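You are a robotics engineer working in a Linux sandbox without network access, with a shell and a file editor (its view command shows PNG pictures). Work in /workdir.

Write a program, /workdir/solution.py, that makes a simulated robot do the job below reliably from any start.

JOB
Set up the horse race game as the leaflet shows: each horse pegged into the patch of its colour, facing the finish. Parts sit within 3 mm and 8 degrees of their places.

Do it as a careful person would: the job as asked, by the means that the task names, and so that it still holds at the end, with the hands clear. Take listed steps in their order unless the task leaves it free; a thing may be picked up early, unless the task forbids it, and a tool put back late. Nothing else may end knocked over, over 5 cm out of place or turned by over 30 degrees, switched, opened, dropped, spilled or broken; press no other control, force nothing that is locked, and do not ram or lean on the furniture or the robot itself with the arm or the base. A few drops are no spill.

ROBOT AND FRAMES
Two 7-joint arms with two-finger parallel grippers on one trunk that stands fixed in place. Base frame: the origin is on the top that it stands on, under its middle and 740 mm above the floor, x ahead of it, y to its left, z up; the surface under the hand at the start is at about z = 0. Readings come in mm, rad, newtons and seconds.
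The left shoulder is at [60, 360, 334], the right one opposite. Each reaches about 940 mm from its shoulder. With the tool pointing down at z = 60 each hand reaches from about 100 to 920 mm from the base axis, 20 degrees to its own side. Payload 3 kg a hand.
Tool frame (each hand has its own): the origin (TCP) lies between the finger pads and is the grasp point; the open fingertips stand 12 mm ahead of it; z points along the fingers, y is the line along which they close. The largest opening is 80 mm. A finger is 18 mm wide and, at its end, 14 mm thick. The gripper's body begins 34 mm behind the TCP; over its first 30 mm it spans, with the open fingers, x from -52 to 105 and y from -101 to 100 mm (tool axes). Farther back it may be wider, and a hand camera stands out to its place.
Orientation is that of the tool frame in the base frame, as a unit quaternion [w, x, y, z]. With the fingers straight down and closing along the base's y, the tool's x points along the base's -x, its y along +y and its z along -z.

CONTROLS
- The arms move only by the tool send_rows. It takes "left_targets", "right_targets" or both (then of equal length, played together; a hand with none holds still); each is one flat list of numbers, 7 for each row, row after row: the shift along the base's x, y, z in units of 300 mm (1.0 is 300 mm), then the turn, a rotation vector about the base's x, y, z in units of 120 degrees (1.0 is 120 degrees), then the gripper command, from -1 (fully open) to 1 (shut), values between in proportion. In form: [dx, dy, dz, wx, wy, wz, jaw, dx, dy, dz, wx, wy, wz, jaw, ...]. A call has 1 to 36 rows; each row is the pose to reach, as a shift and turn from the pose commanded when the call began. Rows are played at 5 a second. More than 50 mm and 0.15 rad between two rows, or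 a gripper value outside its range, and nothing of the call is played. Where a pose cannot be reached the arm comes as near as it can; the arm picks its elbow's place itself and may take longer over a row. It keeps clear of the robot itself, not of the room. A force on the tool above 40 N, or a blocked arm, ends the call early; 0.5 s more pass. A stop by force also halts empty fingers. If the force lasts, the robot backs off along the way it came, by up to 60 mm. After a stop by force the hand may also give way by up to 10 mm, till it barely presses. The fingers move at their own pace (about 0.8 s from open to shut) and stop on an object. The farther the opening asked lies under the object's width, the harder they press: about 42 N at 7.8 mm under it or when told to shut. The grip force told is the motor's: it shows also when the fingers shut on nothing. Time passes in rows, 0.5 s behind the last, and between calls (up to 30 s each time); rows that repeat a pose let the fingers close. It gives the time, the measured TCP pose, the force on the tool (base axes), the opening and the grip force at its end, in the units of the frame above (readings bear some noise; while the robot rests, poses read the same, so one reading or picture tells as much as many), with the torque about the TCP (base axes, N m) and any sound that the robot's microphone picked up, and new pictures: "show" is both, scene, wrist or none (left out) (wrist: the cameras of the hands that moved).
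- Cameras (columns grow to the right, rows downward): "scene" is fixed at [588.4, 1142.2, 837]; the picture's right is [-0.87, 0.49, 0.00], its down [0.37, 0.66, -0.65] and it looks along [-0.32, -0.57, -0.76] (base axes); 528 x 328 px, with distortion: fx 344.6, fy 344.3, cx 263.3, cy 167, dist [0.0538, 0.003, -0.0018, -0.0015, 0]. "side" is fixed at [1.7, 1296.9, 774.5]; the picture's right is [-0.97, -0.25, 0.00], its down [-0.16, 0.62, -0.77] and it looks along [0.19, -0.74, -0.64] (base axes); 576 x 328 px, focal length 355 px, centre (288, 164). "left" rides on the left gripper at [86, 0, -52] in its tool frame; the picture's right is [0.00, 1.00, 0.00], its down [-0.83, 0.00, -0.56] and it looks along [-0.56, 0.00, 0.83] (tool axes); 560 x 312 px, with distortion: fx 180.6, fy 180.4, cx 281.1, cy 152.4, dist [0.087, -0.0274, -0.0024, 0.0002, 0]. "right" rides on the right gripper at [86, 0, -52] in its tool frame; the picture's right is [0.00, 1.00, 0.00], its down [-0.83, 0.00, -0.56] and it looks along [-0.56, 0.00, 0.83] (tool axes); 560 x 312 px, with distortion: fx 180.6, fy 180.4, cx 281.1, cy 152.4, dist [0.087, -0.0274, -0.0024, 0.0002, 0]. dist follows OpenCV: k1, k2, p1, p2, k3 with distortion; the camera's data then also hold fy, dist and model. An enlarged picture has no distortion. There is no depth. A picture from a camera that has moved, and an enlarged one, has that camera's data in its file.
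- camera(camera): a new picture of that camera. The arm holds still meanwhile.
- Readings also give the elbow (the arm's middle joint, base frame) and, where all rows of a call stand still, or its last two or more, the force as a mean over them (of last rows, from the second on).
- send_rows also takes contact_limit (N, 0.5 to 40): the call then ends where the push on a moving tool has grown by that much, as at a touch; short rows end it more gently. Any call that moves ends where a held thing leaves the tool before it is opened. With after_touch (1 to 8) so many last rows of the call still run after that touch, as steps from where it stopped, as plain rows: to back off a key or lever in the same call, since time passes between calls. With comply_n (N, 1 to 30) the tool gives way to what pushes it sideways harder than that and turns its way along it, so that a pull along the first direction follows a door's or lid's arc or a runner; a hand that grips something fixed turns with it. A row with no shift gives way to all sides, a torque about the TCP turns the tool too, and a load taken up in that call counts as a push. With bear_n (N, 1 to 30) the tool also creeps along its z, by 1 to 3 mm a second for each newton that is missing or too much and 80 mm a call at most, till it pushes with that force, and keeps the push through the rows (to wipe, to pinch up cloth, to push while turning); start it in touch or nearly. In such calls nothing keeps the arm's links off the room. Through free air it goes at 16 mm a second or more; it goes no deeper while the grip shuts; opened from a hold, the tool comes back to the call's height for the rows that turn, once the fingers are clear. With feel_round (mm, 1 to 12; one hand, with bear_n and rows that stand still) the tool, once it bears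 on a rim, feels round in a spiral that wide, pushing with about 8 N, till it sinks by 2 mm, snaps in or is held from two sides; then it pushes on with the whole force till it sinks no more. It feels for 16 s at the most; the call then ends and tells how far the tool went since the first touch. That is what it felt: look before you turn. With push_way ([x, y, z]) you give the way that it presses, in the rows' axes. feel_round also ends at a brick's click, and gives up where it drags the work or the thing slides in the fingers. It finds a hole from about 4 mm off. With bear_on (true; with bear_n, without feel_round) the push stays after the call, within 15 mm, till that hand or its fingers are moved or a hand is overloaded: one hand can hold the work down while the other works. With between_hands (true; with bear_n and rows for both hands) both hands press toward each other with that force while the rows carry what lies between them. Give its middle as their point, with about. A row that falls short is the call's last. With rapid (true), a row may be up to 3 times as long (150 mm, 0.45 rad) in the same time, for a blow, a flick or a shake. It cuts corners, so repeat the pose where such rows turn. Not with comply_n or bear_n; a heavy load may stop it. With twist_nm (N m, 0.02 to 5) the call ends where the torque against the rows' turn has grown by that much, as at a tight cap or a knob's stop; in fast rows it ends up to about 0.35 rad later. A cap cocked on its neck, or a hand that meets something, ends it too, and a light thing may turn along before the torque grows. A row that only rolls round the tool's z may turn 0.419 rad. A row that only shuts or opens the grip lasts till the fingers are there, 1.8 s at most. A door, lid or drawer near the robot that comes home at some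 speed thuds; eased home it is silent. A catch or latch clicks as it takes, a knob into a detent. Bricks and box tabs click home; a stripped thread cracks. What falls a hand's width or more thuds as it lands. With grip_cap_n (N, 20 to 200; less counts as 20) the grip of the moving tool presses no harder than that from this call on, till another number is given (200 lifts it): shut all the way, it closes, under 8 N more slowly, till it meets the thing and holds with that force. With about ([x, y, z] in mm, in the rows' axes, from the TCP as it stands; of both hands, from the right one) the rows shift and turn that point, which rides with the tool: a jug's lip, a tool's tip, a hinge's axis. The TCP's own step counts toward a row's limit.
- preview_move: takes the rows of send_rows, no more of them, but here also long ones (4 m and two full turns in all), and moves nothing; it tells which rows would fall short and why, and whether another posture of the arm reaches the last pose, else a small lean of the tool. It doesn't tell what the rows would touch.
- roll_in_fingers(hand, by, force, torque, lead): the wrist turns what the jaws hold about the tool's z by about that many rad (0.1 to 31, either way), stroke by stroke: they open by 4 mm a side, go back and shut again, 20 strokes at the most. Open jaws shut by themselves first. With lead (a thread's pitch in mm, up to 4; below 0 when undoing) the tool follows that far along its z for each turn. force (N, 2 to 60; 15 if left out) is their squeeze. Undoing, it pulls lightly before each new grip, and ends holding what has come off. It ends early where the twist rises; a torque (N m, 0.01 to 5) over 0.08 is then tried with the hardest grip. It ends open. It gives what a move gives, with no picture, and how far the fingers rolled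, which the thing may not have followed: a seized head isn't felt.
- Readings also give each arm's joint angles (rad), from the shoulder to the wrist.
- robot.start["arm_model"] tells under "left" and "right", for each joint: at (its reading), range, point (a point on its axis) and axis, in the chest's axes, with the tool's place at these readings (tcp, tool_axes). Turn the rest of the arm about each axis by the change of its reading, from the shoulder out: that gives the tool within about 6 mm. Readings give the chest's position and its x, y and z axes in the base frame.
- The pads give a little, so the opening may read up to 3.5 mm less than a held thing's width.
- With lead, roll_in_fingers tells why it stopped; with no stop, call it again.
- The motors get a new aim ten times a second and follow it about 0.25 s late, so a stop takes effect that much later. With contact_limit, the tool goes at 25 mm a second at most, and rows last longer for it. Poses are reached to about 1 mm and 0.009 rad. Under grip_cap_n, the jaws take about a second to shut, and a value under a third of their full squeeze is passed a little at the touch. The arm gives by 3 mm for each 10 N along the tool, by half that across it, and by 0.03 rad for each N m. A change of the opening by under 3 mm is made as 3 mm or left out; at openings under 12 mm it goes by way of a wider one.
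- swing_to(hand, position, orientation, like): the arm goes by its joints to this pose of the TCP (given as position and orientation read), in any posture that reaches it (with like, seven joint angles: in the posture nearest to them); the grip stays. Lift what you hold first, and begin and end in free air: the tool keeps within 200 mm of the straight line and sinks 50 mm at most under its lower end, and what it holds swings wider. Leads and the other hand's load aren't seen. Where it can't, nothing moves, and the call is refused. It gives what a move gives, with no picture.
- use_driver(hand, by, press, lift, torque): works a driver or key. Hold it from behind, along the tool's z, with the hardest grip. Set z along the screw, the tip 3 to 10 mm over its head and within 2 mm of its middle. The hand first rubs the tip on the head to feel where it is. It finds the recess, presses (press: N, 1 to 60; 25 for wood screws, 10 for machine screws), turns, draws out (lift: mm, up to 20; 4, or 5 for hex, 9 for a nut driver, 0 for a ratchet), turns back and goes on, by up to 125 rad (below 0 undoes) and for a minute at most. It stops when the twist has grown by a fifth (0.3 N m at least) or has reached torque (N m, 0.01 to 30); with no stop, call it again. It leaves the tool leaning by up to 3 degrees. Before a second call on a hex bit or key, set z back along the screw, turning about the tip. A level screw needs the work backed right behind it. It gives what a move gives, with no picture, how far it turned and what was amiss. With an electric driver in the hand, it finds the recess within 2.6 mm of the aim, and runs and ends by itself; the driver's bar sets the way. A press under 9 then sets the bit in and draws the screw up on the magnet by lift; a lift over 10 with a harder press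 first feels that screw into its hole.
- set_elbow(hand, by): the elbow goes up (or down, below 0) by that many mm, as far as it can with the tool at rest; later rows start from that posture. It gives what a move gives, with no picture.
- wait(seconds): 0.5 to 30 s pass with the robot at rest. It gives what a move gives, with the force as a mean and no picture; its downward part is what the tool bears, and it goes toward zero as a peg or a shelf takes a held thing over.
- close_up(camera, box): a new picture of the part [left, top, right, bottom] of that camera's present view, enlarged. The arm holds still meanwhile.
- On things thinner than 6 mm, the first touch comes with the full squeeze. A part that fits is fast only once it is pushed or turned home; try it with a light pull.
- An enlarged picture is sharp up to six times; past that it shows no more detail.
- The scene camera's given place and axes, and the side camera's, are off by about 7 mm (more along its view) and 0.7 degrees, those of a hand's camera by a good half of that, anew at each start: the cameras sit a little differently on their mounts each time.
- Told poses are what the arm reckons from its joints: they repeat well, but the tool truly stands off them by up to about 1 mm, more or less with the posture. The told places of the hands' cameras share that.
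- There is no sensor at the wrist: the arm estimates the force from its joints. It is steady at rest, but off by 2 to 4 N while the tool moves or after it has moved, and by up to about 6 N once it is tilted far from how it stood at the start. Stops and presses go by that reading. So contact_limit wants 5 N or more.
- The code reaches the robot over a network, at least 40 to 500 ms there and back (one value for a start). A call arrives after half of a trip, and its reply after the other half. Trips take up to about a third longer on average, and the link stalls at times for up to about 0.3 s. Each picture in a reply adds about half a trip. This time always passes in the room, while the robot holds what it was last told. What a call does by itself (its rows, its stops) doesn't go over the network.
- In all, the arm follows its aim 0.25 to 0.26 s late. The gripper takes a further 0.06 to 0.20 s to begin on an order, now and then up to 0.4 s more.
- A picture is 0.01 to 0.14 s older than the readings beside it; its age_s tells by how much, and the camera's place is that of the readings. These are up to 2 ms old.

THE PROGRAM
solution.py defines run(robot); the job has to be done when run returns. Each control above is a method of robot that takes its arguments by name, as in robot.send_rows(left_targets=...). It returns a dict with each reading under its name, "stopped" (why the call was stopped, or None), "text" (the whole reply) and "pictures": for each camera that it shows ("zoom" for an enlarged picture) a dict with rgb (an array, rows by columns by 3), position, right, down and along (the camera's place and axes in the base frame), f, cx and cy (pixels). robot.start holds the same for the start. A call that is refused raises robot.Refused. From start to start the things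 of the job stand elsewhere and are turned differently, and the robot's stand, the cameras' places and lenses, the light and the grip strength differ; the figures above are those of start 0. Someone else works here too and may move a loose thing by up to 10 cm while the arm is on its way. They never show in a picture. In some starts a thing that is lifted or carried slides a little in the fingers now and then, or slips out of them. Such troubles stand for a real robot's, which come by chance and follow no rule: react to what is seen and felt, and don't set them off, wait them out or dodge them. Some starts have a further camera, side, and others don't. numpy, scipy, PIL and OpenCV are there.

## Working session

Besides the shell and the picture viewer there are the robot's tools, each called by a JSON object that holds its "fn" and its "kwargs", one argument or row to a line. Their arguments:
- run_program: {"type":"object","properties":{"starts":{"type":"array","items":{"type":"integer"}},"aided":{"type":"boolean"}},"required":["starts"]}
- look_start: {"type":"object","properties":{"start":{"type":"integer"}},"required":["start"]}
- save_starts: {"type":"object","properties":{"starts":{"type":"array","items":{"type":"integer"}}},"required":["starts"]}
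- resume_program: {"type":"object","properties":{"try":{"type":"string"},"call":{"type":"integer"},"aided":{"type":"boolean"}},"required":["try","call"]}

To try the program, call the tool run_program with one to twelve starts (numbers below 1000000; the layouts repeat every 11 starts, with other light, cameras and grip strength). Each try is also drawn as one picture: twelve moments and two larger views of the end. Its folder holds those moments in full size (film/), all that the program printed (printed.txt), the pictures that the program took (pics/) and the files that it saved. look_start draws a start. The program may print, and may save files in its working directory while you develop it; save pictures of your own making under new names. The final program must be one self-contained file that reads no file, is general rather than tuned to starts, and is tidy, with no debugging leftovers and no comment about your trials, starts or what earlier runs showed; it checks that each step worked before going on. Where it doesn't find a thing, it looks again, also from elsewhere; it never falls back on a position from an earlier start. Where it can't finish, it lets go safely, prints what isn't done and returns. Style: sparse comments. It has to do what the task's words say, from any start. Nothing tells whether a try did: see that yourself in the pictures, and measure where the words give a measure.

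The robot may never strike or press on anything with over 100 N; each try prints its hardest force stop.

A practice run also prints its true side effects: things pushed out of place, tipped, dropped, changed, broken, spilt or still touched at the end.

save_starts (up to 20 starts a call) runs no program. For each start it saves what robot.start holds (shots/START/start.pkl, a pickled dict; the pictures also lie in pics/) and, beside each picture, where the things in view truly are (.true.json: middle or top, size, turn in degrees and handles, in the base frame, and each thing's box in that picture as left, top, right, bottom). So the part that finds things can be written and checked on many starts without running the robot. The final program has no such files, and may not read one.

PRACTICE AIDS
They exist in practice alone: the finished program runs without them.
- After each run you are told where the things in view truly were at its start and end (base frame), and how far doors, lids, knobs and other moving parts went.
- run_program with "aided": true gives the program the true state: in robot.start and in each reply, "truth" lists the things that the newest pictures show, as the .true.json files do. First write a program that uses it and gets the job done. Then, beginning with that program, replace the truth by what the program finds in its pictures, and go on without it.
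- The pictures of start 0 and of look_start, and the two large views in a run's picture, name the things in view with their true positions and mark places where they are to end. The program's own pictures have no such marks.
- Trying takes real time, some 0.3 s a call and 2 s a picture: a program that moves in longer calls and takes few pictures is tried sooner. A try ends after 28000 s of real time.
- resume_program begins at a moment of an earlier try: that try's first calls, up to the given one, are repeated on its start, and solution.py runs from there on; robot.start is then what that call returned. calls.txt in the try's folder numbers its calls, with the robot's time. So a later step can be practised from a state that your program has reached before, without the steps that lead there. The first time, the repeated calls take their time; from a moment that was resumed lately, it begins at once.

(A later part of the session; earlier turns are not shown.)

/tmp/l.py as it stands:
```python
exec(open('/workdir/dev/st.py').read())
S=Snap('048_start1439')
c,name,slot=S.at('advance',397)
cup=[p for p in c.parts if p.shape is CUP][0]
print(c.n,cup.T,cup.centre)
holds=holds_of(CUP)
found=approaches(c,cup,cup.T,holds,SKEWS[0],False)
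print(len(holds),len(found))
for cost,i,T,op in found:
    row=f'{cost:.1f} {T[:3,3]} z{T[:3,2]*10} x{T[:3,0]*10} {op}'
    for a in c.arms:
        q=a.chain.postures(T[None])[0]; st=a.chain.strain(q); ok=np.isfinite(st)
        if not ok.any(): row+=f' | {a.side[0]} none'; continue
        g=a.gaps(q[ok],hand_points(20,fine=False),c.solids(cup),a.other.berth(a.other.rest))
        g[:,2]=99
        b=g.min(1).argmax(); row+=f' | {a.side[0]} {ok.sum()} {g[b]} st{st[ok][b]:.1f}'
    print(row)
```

```bash
cd /workdir; grep -n "CUP" src/b2_models.py; sed -n '/^def cup/,/^def /p' src/b2_models.py; sed -i 's/^holds=holds_of(CUP)/GRIP_SPOTS[CUP]=[(Z_AXIS,(0,0,15),50,2)]; holds_of.cache_clear(); holds=holds_of(CUP); print(CUP.lo,CUP.hi,len(CUP.symmetries))/' /tmp/l.py; python3 /tmp/l.py
```

```text
133:HORSE, FENCE, CUP, POST, BEAM = horse_shape(), fence_shape(), cup_shape(), post_shape(), beam_shape()
134:PEG_REACH = {HORSE: 16, FENCE: 48, CUP: 0, POST: 0, BEAM: 122}
def cup_shape():
    profile = [(0, 0), (11, 0), (11, 4.5), (4, 7), (4, 15), (11, 22), (13, 40), (11.5, 40), (9.7, 23), (0, 19)]
    boxes = [Box((-12, -12, 18), (12, 12, 40)), Box((-10, -10, 0), (10, 10, 6)), Box((-3, -3, -PEG), (3, 3, 18))]
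    return Shape([lathe(profile, "own"), peg()], [(0, 0, 0), (87, 0, 360), (180, 0, 0)], boxes=boxes, turns=ROUND)


def post_shape():
397 [[ -0.    0.1  -1.   61.2]
 [ -1.   -0.    0.  231.8]
 [  0.    1.    0.1  10.9]
 [  0.    0.    0.    1. ]] [ 46.3 232.3  11.7]
[-12.9 -12.9 -10. ] [12.9 12.9 40. ] 24
96 288
1.1 [ 46.5 228.   19.1] z[-0.3  5.  -8.6] x[-0.5 -8.6 -5. ] 64.0 | l 3 [104.  -15.3  99.   -9.4] st5.3 | r 35 [161.7   8.4  99.   22.4] st4.6
0.5 [ 46.6 225.8  23. ] z[-0.3  5.  -8.6] x[-0.5 -8.6 -5. ] 64.0 | l 3 [103.3 -12.8  99.   -7. ] st5.4 | r 35 [166.8  11.2  99.   14.1] st3.8
0.5 [ 46.6 230.1  19.9] z[-0.4  2.6 -9.6] x[-0.4 -9.6 -2.6] 64.0 | l 14 [ 57.1 -10.4  99.   19.9] st2.9 | r 25 [169.  -10.4  99.    5.6] st0.2
0.1 [ 46.8 228.9  24.3] z[-0.4  2.6 -9.6] x[-0.4 -9.6 -2.6] 64.0 | l 14 [45.1 -8.8 99.  21.1] st2.0 | r 25 [169.9  -8.8  99.    0. ] st0.2
0.6 [ 46.5 232.3  16.2] z[ -0.5   0.  -10. ] x[ -0.3 -10.    0. ] 64.0 | l 3 [  5.1 -25.7  99.    3.4] st4.0 | r 19 [181.3 -25.7  99.    3.4] st0.2
0.1 [ 46.7 232.3  20.2] z[ -0.5   0.  -10. ] x[ -0.3 -10.    0. ] 64.0 | l 2 [  2.9 -26.   99.    4.3] st4.1 | r 19 [180.  -26.   99.    4.3] st0.2
0.0 [ 46.9 232.3  24.7] z[ -0.5   0.  -10. ] x[ -0.3 -10.    0. ] 64.0 | l 2 [  0.5 -26.2  99.    4.3] st9.4 | r 19 [179.6 -26.2  99.    4.2] st0.5
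0.5 [ 46.8 234.5  19.9] z[-0.6 -2.6 -9.6] x[-0.2 -9.7  2.6] 64.0 | l none | r 17 [183.6 -59.3  99.  -56.8] st4.3
0.1 [ 47.  235.6  24.3] z[-0.6 -2.6 -9.6] x[-0.2 -9.7  2.6] 64.0 | l none | r 17 [180.6 -59.   99.  -55.6] st3.4
1.1 [ 46.8 236.5  19.1] z[-0.6 -5.  -8.6] x[-0.  -8.7  5. ] 64.0 | l none | r 18 [ 171.6 -100.2   99.  -119.1] st5.6
0.5 [ 47.1 238.8  23. ] z[-0.6 -5.  -8.6] x[-0.  -8.7  5. ] 64.0 | l none | r 18 [ 124.4 -101.4   99.  -114.9] st2.5
1.2 [ 47.  241.5  20.9] z[-0.6 -7.1 -7.1] x[ 0.1 -7.1  7.1] 64.0 | l 1 [ -50.2 -128.7   99.   -98.6] st3.9 | r 16 [ 125.  -128.7   99.   -98.6] st0.3
1.1 [ 46.5 228.   19.1] z[-0.3  5.  -8.6] x[-0.5 -8.6 -5. ] 64.0 | l 3 [104.  -15.3  99.   -9.4] st5.3 | r 35 [161.7   8.4  99.   22.4] st4.6
0.5 [ 46.6 225.8  23. ] z[-0.3  5.  -8.6] x[-0.5 -8.6 -5. ] 64.0 | l 3 [103.3 -12.8  99.   -7. ] st5.4 | r 35 [168.7  11.2  99.   24.6] st2.2
0.5 [ 46.6 230.1  19.9] z[-0.4  2.6 -9.6] x[-0.4 -9.6 -2.6] 64.0 | l 14 [ 57.1 -10.4  99.   19.9] st4.9 | r 25 [172.6 -10.4  99.   -2.6] st0.3
0.1 [ 46.8 228.9  24.3] z[-0.4  2.6 -9.6] x[-0.4 -9.6 -2.6] 64.0 | l 14 [52.3 -8.8 99.  21.1] st5.3 | r 25 [169.9  -8.8  99.    0. ] st0.2
0.6 [ 46.5 232.3  16.2] z[ -0.5   0.  -10. ] x[ -0.3 -10.    0. ] 64.0 | l 3 [  5.1 -25.7  99.    3.4] st4.0 | r 19 [181.3 -25.7  99.    3.4] st0.2
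0.1 [ 46.7 232.3  20.2] z[ -0.5   0.  -10. ] x[ -0.3 -10.    0. ] 64.0 | l 2 [  2.9 -26.   99.    4.3] st9.3 | r 19 [178.3 -26.   99.    4.3] st0.2
0.0 [ 46.9 232.3  24.7] z[ -0.5   0.  -10. ] x[ -0.3 -10.    0. ] 64.0 | l 2 [  0.5 -26.2  99.    4.3] st4.2 | r 19 [176.3 -26.2  99.    4.2] st0.2
0.5 [ 46.8 234.5  19.9] z[-0.6 -2.6 -9.6] x[-0.2 -9.7  2.6] 64.0 | l none | r 17 [180.7 -59.3  99.  -56.8] st0.2
0.1 [ 47.  235.6  24.3] z[-0.6 -2.6 -9.6] x[-0.2 -9.7  2.6] 64.0 | l none | r 17 [180.6 -59.   99.  -55.6] st0.2
1.1 [ 46.8 236.5  19.1] z[-0.6 -5.  -8.6] x[-0.  -8.7  5. ] 64.0 | l none | r 18 [ 171.6 -100.2   99.  -119.1] st5.6
0.5 [ 47.1 238.8  23. ] z[-0.6 -5.  -8.6] x[-0.  -8.7  5. ] 64.0 | l none | r 18 [ 167.6 -101.4   99.  -114.9] st0.3
1.2 [ 47.  241.5  20.9] z[-0.6 -7.1 -7.1] x[ 0.1 -7.1  7.1] 64.0 | l 1 [ -50.2 -128.7   99.   -98.6] st3.9 | r 16 [ 120.4 -128.7   99.   -98.6] st0.5
1.1 [ 46.5 228.   19.1] z[-0.3  5.  -8.6] x[-0.5 -8.6 -5. ] 64.0 | l 3 [104.  -15.3  99.   -9.4] st5.3 | r 35 [170.7   8.4  99.   19.7] st4.5
0.5 [ 46.6 225.8  23. ] z[-0.3  5.  -8.6] x[-0.5 -8.6 -5. ] 64.0 | l 3 [103.3 -12.8  99.   -7. ] st5.4 | r 35 [161.6  11.2  99.   24.6] st4.5
0.5 [ 46.6 230.1  19.9] z[-0.4  2.6 -9.6] x[-0.4 -9.6 -2.6] 64.0 | l 14 [ 50.4 -10.4  99.   19.9] st5.4 | r 25 [168.1 -10.4  99.    9.9] st0.2
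0.1 [ 46.8 228.9  24.3] z[-0.4  2.6 -9.6] x[-0.4 -9.6 -2.6] 64.0 | l 14 [ 1.2 -8.8 99.  21.1] st2.8 | r 25 [169.9  -8.8  99.    0. ] st0.2
0.6 [ 46.5 232.3  16.2] z[ -0.5   0.  -10. ] x[ -0.3 -10.    0. ] 64.0 | l 3 [  5.1 -25.7  99.    3.4] st9.3 | r 19 [181.3 -25.7  99.    3.4] st0.2
0.1 [ 46.7 232.3  20.2] z[ -0.5   0.  -10. ] x[ -0.3 -10.    0. ] 64.0 | l 2 [  2.9 -26.   99.    4.3] st4.1 | r 19 [178.3 -26.   99.    4.3] st0.2
0.0 [ 46.9 232.3  24.7] z[ -0.5   0.  -10. ] x[ -0.3 -10.    0. ] 64.0 | l 2 [  0.5 -26.2  99.    4.3] st9.4 | r 19 [176.3 -26.2  99.    4.2] st0.2
0.5 [ 46.8 234.5  19.9] z[-0.6 -2.6 -9.6] x[-0.2 -9.7  2.6] 64.0 | l none | r 17 [173.7 -59.3  99.  -56.8] st0.3
0.1 [ 47.  235.6  24.3] z[-0.6 -2.6 -9.6] x[-0.2 -9.7  2.6] 64.0 | l none | r 17 [180.6 -59.   99.  -55.6] st0.2
1.1 [ 46.8 236.5  19.1] z[-0.6 -5.  -8.6] x[-0.  -8.7  5. ] 64.0 | l none | r 18 [ 167.9 -100.2   99.  -119.1] st0.3
0.5 [ 47.1 238.8  23. ] z[-0.6 -5.  -8.6] x[-0.  -8.7  5. ] 64.0 | l none | r 18 [ 156.  -101.4   99.  -114.9] st4.2
1.2 [ 47.  241.5  20.9] z[-0.6 -7.1 -7.1] x[ 0.1 -7.1  7.1] 64.0 | l 1 [ -50.2 -128.7   99.   -98.6] st3.9 | r 16 [ 123.3 -128.7   99.   -98.6] st4.7
1.1 [ 46.5 228.   19.1] z[-0.3  5.  -8.6] x[-0.5 -8.6 -5. ] 64.0 | l 3 [104.  -15.3  99.   -9.4] st5.3 | r 35 [166.9   8.4  99.   11.2] st3.8
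0.5 [ 46.6 225.8  23. ] z[-0.3  5.  -8.6] x[-0.5 -8.6 -5. ] 64.0 | l 3 [103.3 -12.8  99.   -7. ] st5.4 | r 35 [161.6  11.2  99.   24.6] st4.5
0.5 [ 46.6 230.1  19.9] z[-0.4  2.6 -9.6] x[-0.4 -9.6 -2.6] 64.0 | l 14 [ 66.9 -10.4  99.    2.8] st2.0 | r 25 [172.6 -10.4  99.   -2.6] st0.3
0.1 [ 46.8 228.9  24.3] z[-0.4  2.6 -9.6] x[-0.4 -9.6 -2.6] 64.0 | l 14 [66.5 -8.8 99.  21.1] st2.1 | r 25 [172.8  -8.8  99.   -2.9] st0.3
0.6 [ 46.5 232.3  16.2] z[ -0.5   0.  -10. ] x[ -0.3 -10.    0. ] 64.0 | l 3 [  5.1 -25.7  99.    3.4] st9.3 | r 19 [182.7 -25.7  99.    3.4] st0.2
0.1 [ 46.7 232.3  20.2] z[ -0.5   0.  -10. ] x[ -0.3 -10.    0. ] 64.0 | l 2 [  2.9 -26.   99.    4.3] st4.1 | r 19 [181.4 -26.   99.    4.3] st0.2
0.0 [ 46.9 232.3  24.7] z[ -0.5   0.  -10. ] x[ -0.3 -10.    0. ] 64.0 | l 2 [  0.5 -26.2  99.    4.3] st4.2 | r 19 [168.6 -26.2  99.    4.2] st0.3
0.5 [ 46.8 234.5  19.9] z[-0.6 -2.6 -9.6] x[-0.2 -9.7  2.6] 64.0 | l none | r 17 [173.7 -59.3  99.  -56.8] st0.3
0.1 [ 47.  235.6  24.3] z[-0.6 -2.6 -9.6] x[-0.2 -9.7  2.6] 64.0 | l none | r 17 [184.1 -59.   99.  -55.6] st5.6
1.1 [ 46.8 236.5  19.1] z[-0.6 -5.  -8.6] x[-0.  -8.7  5. ] 64.0 | l none | r 18 [ 167.9 -100.2   99.  -119.1] st0.3
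0.5 [ 47.1 238.8  23. ] z[-0.6 -5.  -8.6] x[-0.  -8.7  5. ] 64.0 | l none | r 18 [ 124.4 -101.4   99.  -114.9] st2.5
1.2 [ 47.  241.5  20.9] z[-0.6 -7.1 -7.1] x[ 0.1 -7.1  7.1] 64.0 | l 1 [ -50.2 -128.7   99.   -98.6] st3.9 | r 16 [ 125.  -128.7   99.   -98.6] st0.3
1.1 [ 46.5 228.   19.1] z[-0.3  5.  -8.6] x[-0.5 -8.6 -5. ] 64.0 | l 3 [104.  -15.3  99.   -9.4] st5.3 | r 35 [161.7   8.4  99.   22.4] st4.6
0.5 [ 46.6 225.8  23. ] z[-0.3  5.  -8.6] x[-0.5 -8.6 -5. ] 64.0 | l 3 [103.3 -12.8  99.   -7. ] st5.4 | r 35 [166.8  11.2  99.   14.1] st3.8
0.5 [ 46.6 230.1  19.9] z[-0.4  2.6 -9.6] x[-0.4 -9.6 -2.6] 64.0 | l 14 [ 50.4 -10.4  99.   19.9] st5.4 | r 25 [165.  -10.4  99.    3.2] st0.2
0.1 [ 46.8 228.9  24.3] z[-0.4  2.6 -9.6] x[-0.4 -9.6 -2.6] 64.0 | l 14 [ 1.2 -8.8 99.  21.1] st2.8 | r 25 [169.9  -8.8  99.    0. ] st0.2
0.6 [ 46.5 232.3  16.2] z[ -0.5   0.  -10. ] x[ -0.3 -10.    0. ] 64.0 | l 3 [  5.1 -25.7  99.    3.4] st9.3 | r 19 [176.2 -25.7  99.    3.4] st0.2
0.1 [ 46.7 232.3  20.2] z[ -0.5   0.  -10. ] x[ -0.3 -10.    0. ] 64.0 | l 2 [  2.9 -26.   99.    4.3] st4.1 | r 19 [174.  -26.   99.    4.3] st0.2
0.0 [ 46.9 232.3  24.7] z[ -0.5   0.  -10. ] x[ -0.3 -10.    0. ] 64.0 | l 2 [  0.5 -26.2  99.    4.3] st9.4 | r 19 [170.  -26.2  99.    4.2] st3.2
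0.5 [ 46.8 234.5  19.9] z[-0.6 -2.6 -9.6] x[-0.2 -9.7  2.6] 64.0 | l none | r 17 [180.7 -59.3  99.  -56.8] st0.2
0.1 [ 47.  235.6  24.3] z[-0.6 -2.6 -9.6] x[-0.2 -9.7  2.6] 64.0 | l none | r 17 [180.6 -59.   99.  -55.6] st0.2
1.1 [ 46.8 236.5  19.1] z[-0.6 -5.  -8.6] x[-0.  -8.7  5. ] 64.0 | l none | r 18 [ 126.2 -100.2   99.  -119.1] st2.4
0.5 [ 47.1 238.8  23. ] z[-0.6 -5.  -8.6] x[-0.  -8.7  5. ] 64.0 | l none | r 18 [ 167.6 -101.4   99.  -114.9] st0.3
1.2 [ 47.  241.5  20.9] z[-0.6 -7.1 -7.1] x[ 0.1 -7.1  7.1] 64.0 | l 1 [ -50.2 -128.7   99.   -98.6] st3.9 | r 16 [ 125.  -128.7   99.   -98.6] st0.3
1.1 [ 46.5 228.   19.1] z[-0.3  5.  -8.6] x[-0.5 -8.6 -5. ] 64.0 | l 3 [104.  -15.3  99.   -9.4] st5.3 | r 35 [161.7   8.4  99.   22.4] st4.6
0.5 [ 46.6 225.8  23. ] z[-0.3  5.  -8.6] x[-0.5 -8.6 -5. ] 64.0 | l 3 [103.3 -12.8  99.   -7. ] st5.4 | r 35 [149.5  11.2  99.   19.2] st3.8
0.5 [ 46.6 230.1  19.9] z[-0.4  2.6 -9.6] x[-0.4 -9.6 -2.6] 64.0 | l 14 [ 50.4 -10.4  99.   19.9] st1.9 | r 25 [172.5 -10.4  99.   11.3] st0.4
0.1 [ 46.8 228.9  24.3] z[-0.4  2.6 -9.6] x[-0.4 -9.6 -2.6] 64.0 | l 14 [ 1.2 -8.8 99.  21.1] st2.8 | r 25 [169.9  -8.8  99.    0. ] st0.2
0.6 [ 46.5 232.3  16.2] z[ -0.5   0.  -10. ] x[ -0.3 -10.    0. ] 64.0 | l 3 [  5.1 -25.7  99.    3.4] st4.0 | r 19 [176.2 -25.7  99.    3.4] st0.2
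0.1 [ 46.7 232.3  20.2] z[ -0.5   0.  -10. ] x[ -0.3 -10.    0. ] 64.0 | l 2 [  2.9 -26.   99.    4.3] st4.1 | r 19 [180.6 -26.   99.    4.3] st0.2
0.0 [ 46.9 232.3  24.7] z[ -0.5   0.  -10. ] x[ -0.3 -10.    0. ] 64.0 | l 2 [  0.5 -26.2  99.    4.3] st9.4 | r 19 [176.3 -26.2  99.    4.2] st0.2
0.5 [ 46.8 234.5  19.9] z[-0.6 -2.6 -9.6] x[-0.2 -9.7  2.6] 64.0 | l none | r 17 [173.7 -59.3  99.  -56.8] st0.3
0.1 [ 47.  235.6  24.3] z[-0.6 -2.6 -9.6] x[-0.2 -9.7  2.6] 64.0 | l none | r 17 [180.6 -59.   99.  -55.6] st3.4
1.1 [ 46.8 236.5  19.1] z[-0.6 -5.  -8.6] x[-0.  -8.7  5. ] 64.0 | l none | r 18 [ 167.9 -100.2   99.  -119.1] st0.3
0.5 [ 47.1 238.8  23. ] z[-0.6 -5.  -8.6] x[-0.  -8.7  5. ] 64.0 | l none | r 18 [ 124.4 -101.4   99.  -114.9] st2.5
1.2 [ 47.  241.5  20.9] z[-0.6 -7.1 -7.1] x[ 0.1 -7.1  7.1] 64.0 | l 1 [ -50.2 -128.7   99.   -98.6] st3.9 | r 16 [ 125.  -128.7   99.   -98.6] st0.3
1.1 [ 46.5 228.   19.1] z[-0.3  5.  -8.6] x[-0.5 -8.6 -5. ] 64.0 | l 3 [104.  -15.3  99.   -9.4] st5.3 | r 35 [168.7   8.4  99.   22.4] st2.2
0.5 [ 46.6 225.8  23. ] z[-0.3  5.  -8.6] x[-0.5 -8.6 -5. ] 64.0 | l 3 [103.3 -12.8  99.   -7. ] st5.4 | r 35 [166.8  11.2  99.   14.1] st3.8
0.5 [ 46.6 230.1  19.9] z[-0.4  2.6 -9.6] x[-0.4 -9.6 -2.6] 64.0 | l 14 [ 50.4 -10.4  99.   19.9] st1.9 | r 25 [165.  -10.4  99.    3.2] st0.2
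0.1 [ 46.8 228.9  24.3] z[-0.4  2.6 -9.6] x[-0.4 -9.6 -2.6] 64.0 | l 14 [45.1 -8.8 99.  21.1] st5.0 | r 25 [169.9  -8.8  99.    0. ] st0.2
0.6 [ 46.5 232.3  16.2] z[ -0.5   0.  -10. ] x[ -0.3 -10.    0. ] 64.0 | l 3 [  5.1 -25.7  99.    3.4] st4.0 | r 19 [181.3 -25.7  99.    3.4] st0.2
0.1 [ 46.7 232.3  20.2] z[ -0.5   0.  -10. ] x[ -0.3 -10.    0. ] 64.0 | l 2 [  2.9 -26.   99.    4.3] st4.1 | r 19 [181.4 -26.   99.    4.3] st0.2
0.0 [ 46.9 232.3  24.7] z[ -0.5   0.  -10. ] x[ -0.3 -10.    0. ] 64.0 | l 2 [  0.5 -26.2  99.    4.3] st9.4 | r 19 [180.1 -26.2  99.    4.2] st0.2
0.5 [ 46.8 234.5  19.9] z[-0.6 -2.6 -9.6] x[-0.2 -9.7  2.6] 64.0 | l none | r 17 [183.6 -59.3  99.  -56.8] st0.3
0.1 [ 47.  235.6  24.3] z[-0.6 -2.6 -9.6] x[-0.2 -9.7  2.6] 64.0 | l none | r 17 [170.7 -59.   99.  -55.6] st3.0
1.1 [ 46.8 236.5  19.1] z[-0.6 -5.  -8.6] x[-0.  -8.7  5. ] 64.0 | l none | r 18 [ 169.9 -100.2   99.  -119.1] st0.3
0.5 [ 47.1 238.8  23. ] z[-0.6 -5.  -8.6] x[-0.  -8.7  5. ] 64.0 | l none | r 18 [ 156.  -101.4   99.  -114.9] st0.5
1.2 [ 47.  241.5  20.9] z[-0.6 -7.1 -7.1] x[ 0.1 -7.1  7.1] 64.0 | l 1 [ -50.2 -128.7   99.   -98.6] st3.9 | r 16 [ 123.5 -128.7   99.   -98.6] st0.3
1.1 [ 46.5 228.   19.1] z[-0.3  5.  -8.6] x[-0.5 -8.6 -5. ] 64.0 | l 3 [104.  -15.3  99.   -9.4] st5.3 | r 35 [161.7   8.4  99.   22.4] st4.6
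0.5 [ 46.6 225.8  23. ] z[-0.3  5.  -8.6] x[-0.5 -8.6 -5. ] 64.0 | l 3 [103.3 -12.8  99.   -7. ] st5.4 | r 35 [149.5  11.2  99.   19.2] st3.8
0.5 [ 46.6 230.1  19.9] z[-0.4  2.6 -9.6] x[-0.4 -9.6 -2.6] 64.0 | l 14 [ 50.4 -10.4  99.   19.9] st5.4 | r 25 [172.5 -10.4  99.   11.3] st0.4
0.1 [ 46.8 228.9  24.3] z[-0.4  2.6 -9.6] x[-0.4 -9.6 -2.6] 64.0 | l 14 [66.5 -8.8 99.  -0.3] st2.1 | r 25 [165.1  -8.8  99.    2.1] st0.2
0.6 [ 46.5 232.3  16.2] z[ -0.5   0.  -10. ] x[ -0.3 -10.    0. ] 64.0 | l 3 [  5.1 -25.7  99.    3.4] st4.0 | r 19 [181.3 -25.7  99.    3.4] st0.2
0.1 [ 46.7 232.3  20.2] z[ -0.5   0.  -10. ] x[ -0.3 -10.    0. ] 64.0 | l 2 [  2.9 -26.   99.    4.3] st9.3 | r 19 [182.8 -26.   99.    4.3] st5.9
0.0 [ 46.9 232.3  24.7] z[ -0.5   0.  -10. ] x[ -0.3 -10.    0. ] 64.0 | l 2 [  0.5 -26.2  99.    4.3] st4.2 | r 19 [180.1 -26.2  99.    4.2] st0.2
0.5 [ 46.8 234.5  19.9] z[-0.6 -2.6 -9.6] x[-0.2 -9.7  2.6] 64.0 | l none | r 17 [180.7 -59.3  99.  -56.8] st0.2
0.1 [ 47.  235.6  24.3] z[-0.6 -2.6 -9.6] x[-0.2 -9.7  2.6] 64.0 | l none | r 17 [180.6 -59.   99.  -55.6] st3.4
1.1 [ 46.8 236.5  19.1] z[-0.6 -5.  -8.6] x[-0.  -8.7  5. ] 64.0 | l none | r 18 [ 155.5 -100.2   99.  -119.1] st3.0
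0.5 [ 47.1 238.8  23. ] z[-0.6 -5.  -8.6] x[-0.  -8.7  5. ] 64.0 | l none | r 18 [ 124.4 -101.4   99.  -114.9] st2.5
1.2 [ 47.  241.5  20.9] z[-0.6 -7.1 -7.1] x[ 0.1 -7.1  7.1] 64.0 | l 1 [ -50.2 -128.7   99.   -98.6] st3.9 | r 16 [ 108.3 -128.7   99.   -98.6] st3.1
1.1 [ 46.5 228.   19.1] z[-0.3  5.  -8.6] x[-0.5 -8.6 -5. ] 64.0 | l 3 [104.  -15.3  99.   -9.4] st5.3 | r 35 [161.7   8.4  99.   22.4] st4.6
0.5 [ 46.6 225.8  23. ] z[-0.3  5.  -8.6] x[-0.5 -8.6 -5. ] 64.0 | l 3 [103.3 -12.8  99.   -7. ] st5.4 | r 35 [166.8  11.2  99.   14.1] st3.8
0.5 [ 46.6 230.1  19.9] z[-0.4  2.6 -9.6] x[-0.4 -9.6 -2.6] 64.0 | l 14 [ 50.4 -10.4  99.   19.9] st1.9 | r 25 [170.1 -10.4  99.   19.9] st3.7
0.1 [ 46.8 228.9  24.3] z[-0.4  2.6 -9.6] x[-0.4 -9.6 -2.6] 64.0 | l 14 [66.5 -8.8 99.   1.5] st2.1 | r 25 [172.6  -8.8  99.   11.5] st0.4
0.6 [ 46.5 232.3  16.2] z[ -0.5   0.  -10. ] x[ -0.3 -10.    0. ] 64.0 | l 3 [  5.1 -25.7  99.    3.4] st4.0 | r 19 [181.3 -25.7  99.    3.4] st0.2
0.1 [ 46.7 232.3  20.2] z[ -0.5   0.  -10. ] x[ -0.3 -10.    0. ] 64.0 | l 2 [  2.9 -26.   99.    4.3] st9.3 | r 19 [176.3 -26.   99.    4.3] st0.2
0.0 [ 46.9 232.3  24.7] z[ -0.5   0.  -10. ] x[ -0.3 -10.    0. ] 64.0 | l 2 [  0.5 -26.2  99.    4.3] st9.4 | r 19 [180.7 -26.2  99.    4.2] st0.2
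0.5 [ 46.8 234.5  19.9] z[-0.6 -2.6 -9.6] x[-0.2 -9.7  2.6] 64.0 | l none | r 17 [183.6 -59.3  99.  -56.8] st0.3
0.1 [ 47.  235.6  24.3] z[-0.6 -2.6 -9.6] x[-0.2 -9.7  2.6] 64.0 | l none | r 17 [184.1 -59.   99.  -55.6] st0.2
1.1 [ 46.8 236.5  19.1] z[-0.6 -5.  -8.6] x[-0.  -8.7  5. ] 64.0 | l none | r 18 [ 172.9 -100.2   99.  -119.1] st0.2
< truncated lines 122-193 >
....8 236.5  19.1] z[-0.6 -5.  -8.6] x[-0.  -8.7  5. ] 64.0 | l none | r 18 [ 169.9 -100.2   99.  -119.1] st4.3
0.5 [ 47.1 238.8  23. ] z[-0.6 -5.  -8.6] x[-0.  -8.7  5. ] 64.0 | l none | r 18 [ 156.  -101.4   99.  -114.9] st4.2
1.2 [ 47.  241.5  20.9] z[-0.6 -7.1 -7.1] x[ 0.1 -7.1  7.1] 64.0 | l 1 [ -50.2 -128.7   99.   -98.6] st3.9 | r 16 [ 120.4 -128.7   99.   -98.6] st0.5
1.1 [ 46.5 228.   19.1] z[-0.3  5.  -8.6] x[-0.5 -8.6 -5. ] 64.0 | l 3 [104.  -15.3  99.   -9.4] st5.3 | r 35 [166.9   8.4  99.   11.2] st3.8
0.5 [ 46.6 225.8  23. ] z[-0.3  5.  -8.6] x[-0.5 -8.6 -5. ] 64.0 | l 3 [103.3 -12.8  99.   -7. ] st5.4 | r 35 [161.6  11.2  99.   24.6] st4.5
0.5 [ 46.6 230.1  19.9] z[-0.4  2.6 -9.6] x[-0.4 -9.6 -2.6] 64.0 | l 14 [ 57.1 -10.4  99.   19.9] st4.9 | r 25 [172.6 -10.4  99.   -2.6] st0.3
0.1 [ 46.8 228.9  24.3] z[-0.4  2.6 -9.6] x[-0.4 -9.6 -2.6] 64.0 | l 14 [52.3 -8.8 99.  21.1] st3.5 | r 25 [169.9  -8.8  99.    0. ] st0.2
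0.6 [ 46.5 232.3  16.2] z[ -0.5   0.  -10. ] x[ -0.3 -10.    0. ] 64.0 | l 3 [  5.1 -25.7  99.    3.4] st4.0 | r 19 [181.3 -25.7  99.    3.4] st0.2
0.1 [ 46.7 232.3  20.2] z[ -0.5   0.  -10. ] x[ -0.3 -10.    0. ] 64.0 | l 2 [  2.9 -26.   99.    4.3] st9.3 | r 19 [178.3 -26.   99.    4.3] st0.2
0.0 [ 46.9 232.3  24.7] z[ -0.5   0.  -10. ] x[ -0.3 -10.    0. ] 64.0 | l 2 [  0.5 -26.2  99.    4.3] st9.4 | r 19 [182.9 -26.2  99.    4.2] st0.2
0.5 [ 46.8 234.5  19.9] z[-0.6 -2.6 -9.6] x[-0.2 -9.7  2.6] 64.0 | l none | r 17 [173.7 -59.3  99.  -56.8] st0.3
0.1 [ 47.  235.6  24.3] z[-0.6 -2.6 -9.6] x[-0.2 -9.7  2.6] 64.0 | l none | r 17 [170.7 -59.   99.  -55.6] st3.0
1.1 [ 46.8 236.5  19.1] z[-0.6 -5.  -8.6] x[-0.  -8.7  5. ] 64.0 | l none | r 18 [ 167.9 -100.2   99.  -119.1] st0.3
0.5 [ 47.1 238.8  23. ] z[-0.6 -5.  -8.6] x[-0.  -8.7  5. ] 64.0 | l none | r 18 [ 169.1 -101.4   99.  -114.9] st0.3
1.2 [ 47.  241.5  20.9] z[-0.6 -7.1 -7.1] x[ 0.1 -7.1  7.1] 64.0 | l 1 [ -50.2 -128.7   99.   -98.6] st3.9 | r 16 [ 123.5 -128.7   99.   -98.6] st0.3
1.1 [ 46.5 228.   19.1] z[-0.3  5.  -8.6] x[-0.5 -8.6 -5. ] 64.0 | l 3 [104.  -15.3  99.   -9.4] st5.3 | r 35 [161.7   8.4  99.   22.4] st4.6
0.5 [ 46.6 225.8  23. ] z[-0.3  5.  -8.6] x[-0.5 -8.6 -5. ] 64.0 | l 3 [103.3 -12.8  99.   -7. ] st5.4 | r 35 [166.8  11.2  99.   14.1] st3.8
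0.5 [ 46.6 230.1  19.9] z[-0.4  2.6 -9.6] x[-0.4 -9.6 -2.6] 64.0 | l 14 [ 66.9 -10.4  99.    2.8] st2.0 | r 25 [172.6 -10.4  99.   -2.6] st0.3
0.1 [ 46.8 228.9  24.3] z[-0.4  2.6 -9.6] x[-0.4 -9.6 -2.6] 64.0 | l 14 [52.3 -8.8 99.  21.1] st3.5 | r 25 [169.9  -8.8  99.    0. ] st0.2
0.6 [ 46.5 232.3  16.2] z[ -0.5   0.  -10. ] x[ -0.3 -10.    0. ] 64.0 | l 3 [  5.1 -25.7  99.    3.4] st9.3 | r 19 [168.6 -25.7  99.    3.4] st0.3
0.1 [ 46.7 232.3  20.2] z[ -0.5   0.  -10. ] x[ -0.3 -10.    0. ] 64.0 | l 2 [  2.9 -26.   99.    4.3] st4.1 | r 19 [176.3 -26.   99.    4.3] st0.2
0.0 [ 46.9 232.3  24.7] z[ -0.5   0.  -10. ] x[ -0.3 -10.    0. ] 64.0 | l 2 [  0.5 -26.2  99.    4.3] st4.2 | r 19 [178.4 -26.2  99.    4.2] st0.2
0.5 [ 46.8 234.5  19.9] z[-0.6 -2.6 -9.6] x[-0.2 -9.7  2.6] 64.0 | l none | r 17 [180.7 -59.3  99.  -56.8] st3.4
0.1 [ 47.  235.6  24.3] z[-0.6 -2.6 -9.6] x[-0.2 -9.7  2.6] 64.0 | l none | r 17 [183.5 -59.   99.  -55.6] st0.3
1.1 [ 46.8 236.5  19.1] z[-0.6 -5.  -8.6] x[-0.  -8.7  5. ] 64.0 | l none | r 18 [ 156.4 -100.2   99.  -119.1] st4.2
0.5 [ 47.1 238.8  23. ] z[-0.6 -5.  -8.6] x[-0.  -8.7  5. ] 64.0 | l none | r 18 [ 172.4 -101.4   99.  -114.9] st0.2
1.2 [ 47.  241.5  20.9] z[-0.6 -7.1 -7.1] x[ 0.1 -7.1  7.1] 64.0 | l 1 [ -50.2 -128.7   99.   -98.6] st3.9 | r 16 [ 114.2 -128.7   99.   -98.6] st0.7
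0.5 [ 46.6 230.1  19.9] z[-0.4  2.6 -9.6] x[-0.4 -9.6 -2.6] 64.0 | l 14 [ 66.9 -10.4  99.   19.9] st3.8 | r 25 [165.  -10.4  99.    3.2] st0.2
0.1 [ 46.8 228.9  24.3] z[-0.4  2.6 -9.6] x[-0.4 -9.6 -2.6] 64.0 | l 14 [52.3 -8.8 99.  21.1] st5.3 | r 25 [165.1  -8.8  99.    2.1] st0.2
0.6 [ 46.5 232.3  16.2] z[ -0.5   0.  -10. ] x[ -0.3 -10.    0. ] 64.0 | l 3 [  5.1 -25.7  99.    3.4] st4.0 | r 19 [181.3 -25.7  99.    3.4] st0.2
0.1 [ 46.7 232.3  20.2] z[ -0.5   0.  -10. ] x[ -0.3 -10.    0. ] 64.0 | l 2 [  2.9 -26.   99.    4.3] st4.1 | r 19 [176.3 -26.   99.    4.3] st0.2
0.0 [ 46.9 232.3  24.7] z[ -0.5   0.  -10. ] x[ -0.3 -10.    0. ] 64.0 | l 2 [  0.5 -26.2  99.    4.3] st9.4 | r 19 [176.3 -26.2  99.    4.2] st0.2
0.5 [ 46.8 234.5  19.9] z[-0.6 -2.6 -9.6] x[-0.2 -9.7  2.6] 64.0 | l none | r 17 [173.7 -59.3  99.  -56.8] st0.3
0.1 [ 47.  235.6  24.3] z[-0.6 -2.6 -9.6] x[-0.2 -9.7  2.6] 64.0 | l none | r 17 [180.6 -59.   99.  -55.6] st0.2
1.1 [ 46.8 236.5  19.1] z[-0.6 -5.  -8.6] x[-0.  -8.7  5. ] 64.0 | l none | r 18 [ 155.5 -100.2   99.  -119.1] st3.0
0.5 [ 47.1 238.8  23. ] z[-0.6 -5.  -8.6] x[-0.  -8.7  5. ] 64.0 | l none | r 18 [ 124.4 -101.4   99.  -114.9] st2.5
1.2 [ 47.  241.5  20.9] z[-0.6 -7.1 -7.1] x[ 0.1 -7.1  7.1] 64.0 | l 1 [ -50.2 -128.7   99.   -98.6] st3.9 | r 16 [ 120.4 -128.7   99.   -98.6] st0.5
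1.1 [ 46.5 228.   19.1] z[-0.3  5.  -8.6] x[-0.5 -8.6 -5. ] 64.0 | l 3 [104.  -15.3  99.   -9.4] st5.3 | r 35 [166.9   8.4  99.   11.2] st3.8
0.5 [ 46.6 225.8  23. ] z[-0.3  5.  -8.6] x[-0.5 -8.6 -5. ] 64.0 | l 3 [103.3 -12.8  99.   -7. ] st5.4 | r 35 [168.7  11.2  99.   24.6] st2.2
0.6 [ 46.5 232.3  16.2] z[ -0.5   0.  -10. ] x[ -0.3 -10.    0. ] 64.0 | l 3 [  5.1 -25.7  99.    3.4] st4.0 | r 19 [181.3 -25.7  99.    3.4] st0.2
0.1 [ 46.7 232.3  20.2] z[ -0.5   0.  -10. ] x[ -0.3 -10.    0. ] 64.0 | l 2 [  2.9 -26.   99.    4.3] st4.1 | r 19 [180.  -26.   99.    4.3] st0.2
0.0 [ 46.9 232.3  24.7] z[ -0.5   0.  -10. ] x[ -0.3 -10.    0. ] 64.0 | l 2 [  0.5 -26.2  99.    4.3] st9.4 | r 19 [179.6 -26.2  99.    4.2] st0.5
0.5 [ 46.8 234.5  19.9] z[-0.6 -2.6 -9.6] x[-0.2 -9.7  2.6] 64.0 | l none | r 17 [180.7 -59.3  99.  -56.8] st0.2
0.1 [ 47.  235.6  24.3] z[-0.6 -2.6 -9.6] x[-0.2 -9.7  2.6] 64.0 | l none | r 17 [170.7 -59.   99.  -55.6] st3.0
1.1 [ 46.8 236.5  19.1] z[-0.6 -5.  -8.6] x[-0.  -8.7  5. ] 64.0 | l none | r 18 [ 155.5 -100.2   99.  -119.1] st3.0
0.5 [ 47.1 238.8  23. ] z[-0.6 -5.  -8.6] x[-0.  -8.7  5. ] 64.0 | l none | r 18 [ 124.4 -101.4   99.  -114.9] st2.5
1.2 [ 47.  241.5  20.9] z[-0.6 -7.1 -7.1] x[ 0.1 -7.1  7.1] 64.0 | l 1 [ -50.2 -128.7   99.   -98.6] st3.9 | r 16 [ 125.  -128.7   99.   -98.6] st0.3
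1.1 [ 46.5 228.   19.1] z[-0.3  5.  -8.6] x[-0.5 -8.6 -5. ] 64.0 | l 3 [104.  -15.3  99.   -9.4] st5.3 | r 35 [161.7   8.4  99.   22.4] st4.6
0.5 [ 46.6 225.8  23. ] z[-0.3  5.  -8.6] x[-0.5 -8.6 -5. ] 64.0 | l 3 [103.3 -12.8  99.   -7. ] st5.4 | r 35 [170.7  11.2  99.   21.1] st4.5
0.5 [ 46.6 230.1  19.9] z[-0.4  2.6 -9.6] x[-0.4 -9.6 -2.6] 64.0 | l 14 [ 50.4 -10.4  99.   19.9] st1.9 | r 25 [167.1 -10.4  99.    7.2] st0.2
0.1 [ 46.8 228.9  24.3] z[-0.4  2.6 -9.6] x[-0.4 -9.6 -2.6] 64.0 | l 14 [ 1.2 -8.8 99.  21.1] st4.8 | r 25 [169.9  -8.8  99.    0. ] st0.2
0.5 [ 46.8 234.5  19.9] z[-0.6 -2.6 -9.6] x[-0.2 -9.7  2.6] 64.0 | l none | r 17 [183.6 -59.3  99.  -56.8] st0.3
0.1 [ 47.  235.6  24.3] z[-0.6 -2.6 -9.6] x[-0.2 -9.7  2.6] 64.0 | l none | r 17 [164.3 -59.   99.  -55.6] st4.4
1.1 [ 46.8 236.5  19.1] z[-0.6 -5.  -8.6] x[-0.  -8.7  5. ] 64.0 | l none | r 18 [ 156.4 -100.2   99.  -119.1] st4.2
0.5 [ 47.1 238.8  23. ] z[-0.6 -5.  -8.6] x[-0.  -8.7  5. ] 64.0 | l none | r 18 [ 167.6 -101.4   99.  -114.9] st0.3
1.2 [ 47.  241.5  20.9] z[-0.6 -7.1 -7.1] x[ 0.1 -7.1  7.1] 64.0 | l 1 [ -50.2 -128.7   99.   -98.6] st3.9 | r 16 [ 123.3 -128.7   99.   -98.6] st4.7
1.1 [ 46.5 228.   19.1] z[-0.3  5.  -8.6] x[-0.5 -8.6 -5. ] 64.0 | l 3 [104.  -15.3  99.   -9.4] st5.3 | r 35 [149.5   8.4  99.   21.4] st3.8
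0.5 [ 46.6 225.8  23. ] z[-0.3  5.  -8.6] x[-0.5 -8.6 -5. ] 64.0 | l 3 [103.3 -12.8  99.   -7. ] st5.4 | r 35 [149.5  11.2  99.   19.2] st3.8
0.5 [ 46.6 230.1  19.9] z[-0.4  2.6 -9.6] x[-0.4 -9.6 -2.6] 64.0 | l 14 [ 66.9 -10.4  99.   -0.2] st2.0 | r 25 [162.5 -10.4  99.    6.2] st0.3
0.1 [ 46.8 228.9  24.3] z[-0.4  2.6 -9.6] x[-0.4 -9.6 -2.6] 64.0 | l 14 [ 1.2 -8.8 99.  21.1] st2.8 | r 25 [169.9  -8.8  99.    0. ] st0.2
0.6 [ 46.5 232.3  16.2] z[ -0.5   0.  -10. ] x[ -0.3 -10.    0. ] 64.0 | l 3 [  5.1 -25.7  99.    3.4] st4.0 | r 19 [181.3 -25.7  99.    3.4] st0.2
0.1 [ 46.7 232.3  20.2] z[ -0.5   0.  -10. ] x[ -0.3 -10.    0. ] 64.0 | l 2 [  2.9 -26.   99.    4.3] st9.3 | r 19 [178.3 -26.   99.    4.3] st0.2
0.0 [ 46.9 232.3  24.7] z[ -0.5   0.  -10. ] x[ -0.3 -10.    0. ] 64.0 | l 2 [  0.5 -26.2  99.    4.3] st9.4 | r 19 [180.1 -26.2  99.    4.2] st0.2
1.1 [ 46.8 236.5  19.1] z[-0.6 -5.  -8.6] x[-0.  -8.7  5. ] 64.0 | l none | r 18 [ 169.9 -100.2   99.  -119.1] st4.3
0.5 [ 47.1 238.8  23. ] z[-0.6 -5.  -8.6] x[-0.  -8.7  5. ] 64.0 | l none | r 18 [ 172.4 -101.4   99.  -114.9] st0.2
1.2 [ 47.  241.5  20.9] z[-0.6 -7.1 -7.1] x[ 0.1 -7.1  7.1] 64.0 | l 1 [ -50.2 -128.7   99.   -98.6] st3.9 | r 16 [ 120.4 -128.7   99.   -98.6] st0.5
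1.1 [ 46.5 228.   19.1] z[-0.3  5.  -8.6] x[-0.5 -8.6 -5. ] 64.0 | l 3 [104.  -15.3  99.   -9.4] st5.3 | r 35 [170.7   8.4  99.   19.7] st1.7
0.5 [ 46.6 225.8  23. ] z[-0.3  5.  -8.6] x[-0.5 -8.6 -5. ] 64.0 | l 3 [103.3 -12.8  99.   -7. ] st5.4 | r 35 [161.6  11.2  99.   24.6] st4.5
0.5 [ 46.6 230.1  19.9] z[-0.4  2.6 -9.6] x[-0.4 -9.6 -2.6] 64.0 | l 14 [ 50.4 -10.4  99.   19.9] st1.9 | r 25 [167.7 -10.4  99.   19.9] st1.6
0.1 [ 46.8 228.9  24.3] z[-0.4  2.6 -9.6] x[-0.4 -9.6 -2.6] 64.0 | l 14 [ 1.2 -8.8 99.  21.1] st4.8 | r 25 [172.8  -8.8  99.   -2.9] st0.3
0.6 [ 46.5 232.3  16.2] z[ -0.5   0.  -10. ] x[ -0.3 -10.    0. ] 64.0 | l 3 [  5.1 -25.7  99.    3.4] st4.0 | r 19 [181.3 -25.7  99.    3.4] st0.2
0.1 [ 46.7 232.3  20.2] z[ -0.5   0.  -10. ] x[ -0.3 -10.    0. ] 64.0 | l 2 [  2.9 -26.   99.    4.3] st9.3 | r 19 [170.2 -26.   99.    4.3] st3.2
0.0 [ 46.9 232.3  24.7] z[ -0.5   0.  -10. ] x[ -0.3 -10.    0. ] 64.0 | l 2 [  0.5 -26.2  99.    4.3] st4.2 | r 19 [180.1 -26.2  99.    4.2] st0.2
0.5 [ 46.8 234.5  19.9] z[-0.6 -2.6 -9.6] x[-0.2 -9.7  2.6] 64.0 | l none | r 17 [173.7 -59.3  99.  -56.8] st0.3
0.1 [ 47.  235.6  24.3] z[-0.6 -2.6 -9.6] x[-0.2 -9.7  2.6] 64.0 | l none | r 17 [182.3 -59.   99.  -55.6] st0.2
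1.2 [ 47.  241.5  20.9] z[-0.6 -7.1 -7.1] x[ 0.1 -7.1  7.1] 64.0 | l 1 [ -50.2 -128.7   99.   -98.6] st3.9 | r 16 [ 125.  -128.7   99.   -98.6] st0.3
1.1 [ 46.5 228.   19.1] z[-0.3  5.  -8.6] x[-0.5 -8.6 -5. ] 64.0 | l 3 [104.  -15.3  99.   -9.4] st5.3 | r 35 [166.9   8.4  99.   11.2] st3.8
0.5 [ 46.6 225.8  23. ] z[-0.3  5.  -8.6] x[-0.5 -8.6 -5. ] 64.0 | l 3 [103.3 -12.8  99.   -7. ] st5.4 | r 35 [161.6  11.2  99.   24.6] st4.5
0.5 [ 46.6 230.1  19.9] z[-0.4  2.6 -9.6] x[-0.4 -9.6 -2.6] 64.0 | l 14 [ 66.9 -10.4  99.    2.8] st2.0 | r 25 [167.7 -10.4  99.   19.9] st1.6
0.1 [ 46.8 228.9  24.3] z[-0.4  2.6 -9.6] x[-0.4 -9.6 -2.6] 64.0 | l 14 [ 1.2 -8.8 99.  21.1] st2.8 | r 25 [172.8  -8.8  99.   -2.9] st0.3
0.6 [ 46.5 232.3  16.2] z[ -0.5   0.  -10. ] x[ -0.3 -10.    0. ] 64.0 | l 3 [  5.1 -25.7  99.    3.4] st4.0 | r 19 [181.3 -25.7  99.    3.4] st0.2
0.1 [ 46.7 232.3  20.2] z[ -0.5   0.  -10. ] x[ -0.3 -10.    0. ] 64.0 | l 2 [  2.9 -26.   99.    4.3] st9.3 | r 19 [180.  -26.   99.    4.3] st0.2
0.0 [ 46.9 232.3  24.7] z[ -0.5   0.  -10. ] x[ -0.3 -10.    0. ] 64.0 | l 2 [  0.5 -26.2  99.    4.3] st4.2 | r 19 [178.4 -26.2  99.    4.2] st0.2
0.5 [ 46.8 234.5  19.9] z[-0.6 -2.6 -9.6] x[-0.2 -9.7  2.6] 64.0 | l none | r 17 [180.7 -59.3  99.  -56.8] st0.5
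0.1 [ 47.  235.6  24.3] z[-0.6 -2.6 -9.6] x[-0.2 -9.7  2.6] 64.0 | l none | r 17 [184.1 -59.   99.  -55.6] st0.2
1.1 [ 46.8 236.5  19.1] z[-0.6 -5.  -8.6] x[-0.  -8.7  5. ] 64.0 | l none | r 18 [ 169.9 -100.2   99.  -119.1] st0.3
0.5 [ 47.1 238.8  23. ] z[-0.6 -5.  -8.6] x[-0.  -8.7  5. ] 64.0 | l none | r 18 [ 124.4 -101.4   99.  -114.9] st2.5
1.1 [ 46.5 228.   19.1] z[-0.3  5.  -8.6] x[-0.5 -8.6 -5. ] 64.0 | l 3 [104.  -15.3  99.   -9.4] st5.3 | r 35 [161.7   8.4  99.   22.4] st4.6
0.5 [ 46.6 225.8  23. ] z[-0.3  5.  -8.6] x[-0.5 -8.6 -5. ] 64.0 | l 3 [103.3 -12.8  99.   -7. ] st5.4 | r 35 [170.7  11.2  99.   21.1] st4.5
0.5 [ 46.6 230.1  19.9] z[-0.4  2.6 -9.6] x[-0.4 -9.6 -2.6] 64.0 | l 14 [ 50.4 -10.4  99.   19.9] st5.4 | r 25 [167.1 -10.4  99.    7.2] st0.2
0.1 [ 46.8 228.9  24.3] z[-0.4  2.6 -9.6] x[-0.4 -9.6 -2.6] 64.0 | l 14 [ 1.2 -8.8 99.  21.1] st2.8 | r 25 [165.1  -8.8  99.    2.1] st0.2
0.6 [ 46.5 232.3  16.2] z[ -0.5   0.  -10. ] x[ -0.3 -10.    0. ] 64.0 | l 3 [  5.1 -25.7  99.    3.4] st9.3 | r 19 [170.4 -25.7  99.    3.4] st3.2
0.1 [ 46.7 232.3  20.2] z[ -0.5   0.  -10. ] x[ -0.3 -10.    0. ] 64.0 | l 2 [  2.9 -26.   99.    4.3] st4.1 | r 19 [168.6 -26.   99.    4.3] st0.3
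0.0 [ 46.9 232.3  24.7] z[ -0.5   0.  -10. ] x[ -0.3 -10.    0. ] 64.0 | l 2 [  0.5 -26.2  99.    4.3] st4.2 | r 19 [180.1 -26.2  99.    4.2] st0.2
0.5 [ 46.8 234.5  19.9] z[-0.6 -2.6 -9.6] x[-0.2 -9.7  2.6] 64.0 | l none | r 17 [180.7 -59.3  99.  -56.8] st0.5
0.1 [ 47.  235.6  24.3] z[-0.6 -2.6 -9.6] x[-0.2 -9.7  2.6] 64.0 | l none | r 17 [184.1 -59.   99.  -55.6] st0.2
1.1 [ 46.8 236.5  19.1] z[-0.6 -5.  -8.6] x[-0.  -8.7  5. ] 64.0 | l none | r 18 [ 172.3 -100.2   99.  -119.1] st0.2
0.5 [ 47.1 238.8  23. ] z[-0.6 -5.  -8.6] x[-0.  -8.7  5. ] 64.0 | l none | r 18 [ 172.4 -101.4   99.  -114.9] st0.2
1.2 [ 47.  241.5  20.9] z[-0.6 -7.1 -7.1] x[ 0.1 -7.1  7.1] 64.0 | l 1 [ -50.2 -128.7   99.   -98.6] st3.9 | r 16 [ 123.5 -128.7   99.   -98.6] st0.3
1.1 [ 46.5 228.   19.1] z[-0.3  5.  -8.6] x[-0.5 -8.6 -5. ] 64.0 | l 3 [104.  -15.3  99.   -9.4] st5.3 | r 35 [166.9   8.4  99.   11.2] st3.8
0.5 [ 46.6 225.8  23. ] z[-0.3  5.  -8.6] x[-0.5 -8.6 -5. ] 64.0 | l 3 [103.3 -12.8  99.   -7. ] st5.4 | r 35 [161.6  11.2  99.   24.6] st4.5
0.5 [ 46.6 230.1  19.9] z[-0.4  2.6 -9.6] x[-0.4 -9.6 -2.6] 64.0 | l 14 [ 50.4 -10.4  99.   19.9] st1.9 | r 25 [167.1 -10.4  99.    7.2] st0.2
0.1 [ 46.8 228.9  24.3] z[-0.4  2.6 -9.6] x[-0.4 -9.6 -2.6] 64.0 | l 14 [ 1.2 -8.8 99.  21.1] st2.8 | r 25 [169.9  -8.8  99.    0. ] st0.2
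0.6 [ 46.5 232.3  16.2] z[ -0.5   0.  -10. ] x[ -0.3 -10.    0. ] 64.0 | l 3 [  5.1 -25.7  99.    3.4] st4.0 | r 19 [176.2 -25.7  99.    3.4] st0.2
0.1 [ 46.7 232.3  20.2] z[ -0.5   0.  -10. ] x[ -0.3 -10.    0. ] 64.0 | l 2 [  2.9 -26.   99.    4.3] st4.1 | r 19 [180.  -26.   99.    4.3] st0.2
0.0 [ 46.9 232.3  24.7] z[ -0.5   0.  -10. ] x[ -0.3 -10.    0. ] 64.0 | l 2 [  0.5 -26.2  99.    4.3] st4.2 | r 19 [174.  -26.2  99.    4.2] st0.2
0.5 [ 46.8 234.5  19.9] z[-0.6 -2.6 -9.6] x[-0.2 -9.7  2.6] 64.0 | l none | r 17 [173.7 -59.3  99.  -56.8] st0.3
0.1 [ 47.  235.6  24.3] z[-0.6 -2.6 -9.6] x[-0.2 -9.7  2.6] 64.0 | l none | r 17 [182.3 -59.   99.  -55.6] st0.2
1.1 [ 46.8 236.5  19.1] z[-0.6 -5.  -8.6] x[-0.  -8.7  5. ] 64.0 | l none | r 18 [ 172.9 -100.2   99.  -119.1] st0.2
0.5 [ 47.1 238.8  23. ] z[-0.6 -5.  -8.6] x[-0.  -8.7  5. ] 64.0 | l none | r 18 [ 156.  -101.4   99.  -114.9] st4.2
1.2 [ 47.  241.5  20.9] z[-0.6 -7.1 -7.1] x[ 0.1 -7.1  7.1] 64.0 | l 1 [ -50.2 -128.7   99.   -98.6] st3.9 | r 16 [ 125.  -128.7   99.   -98.6] st0.3
```

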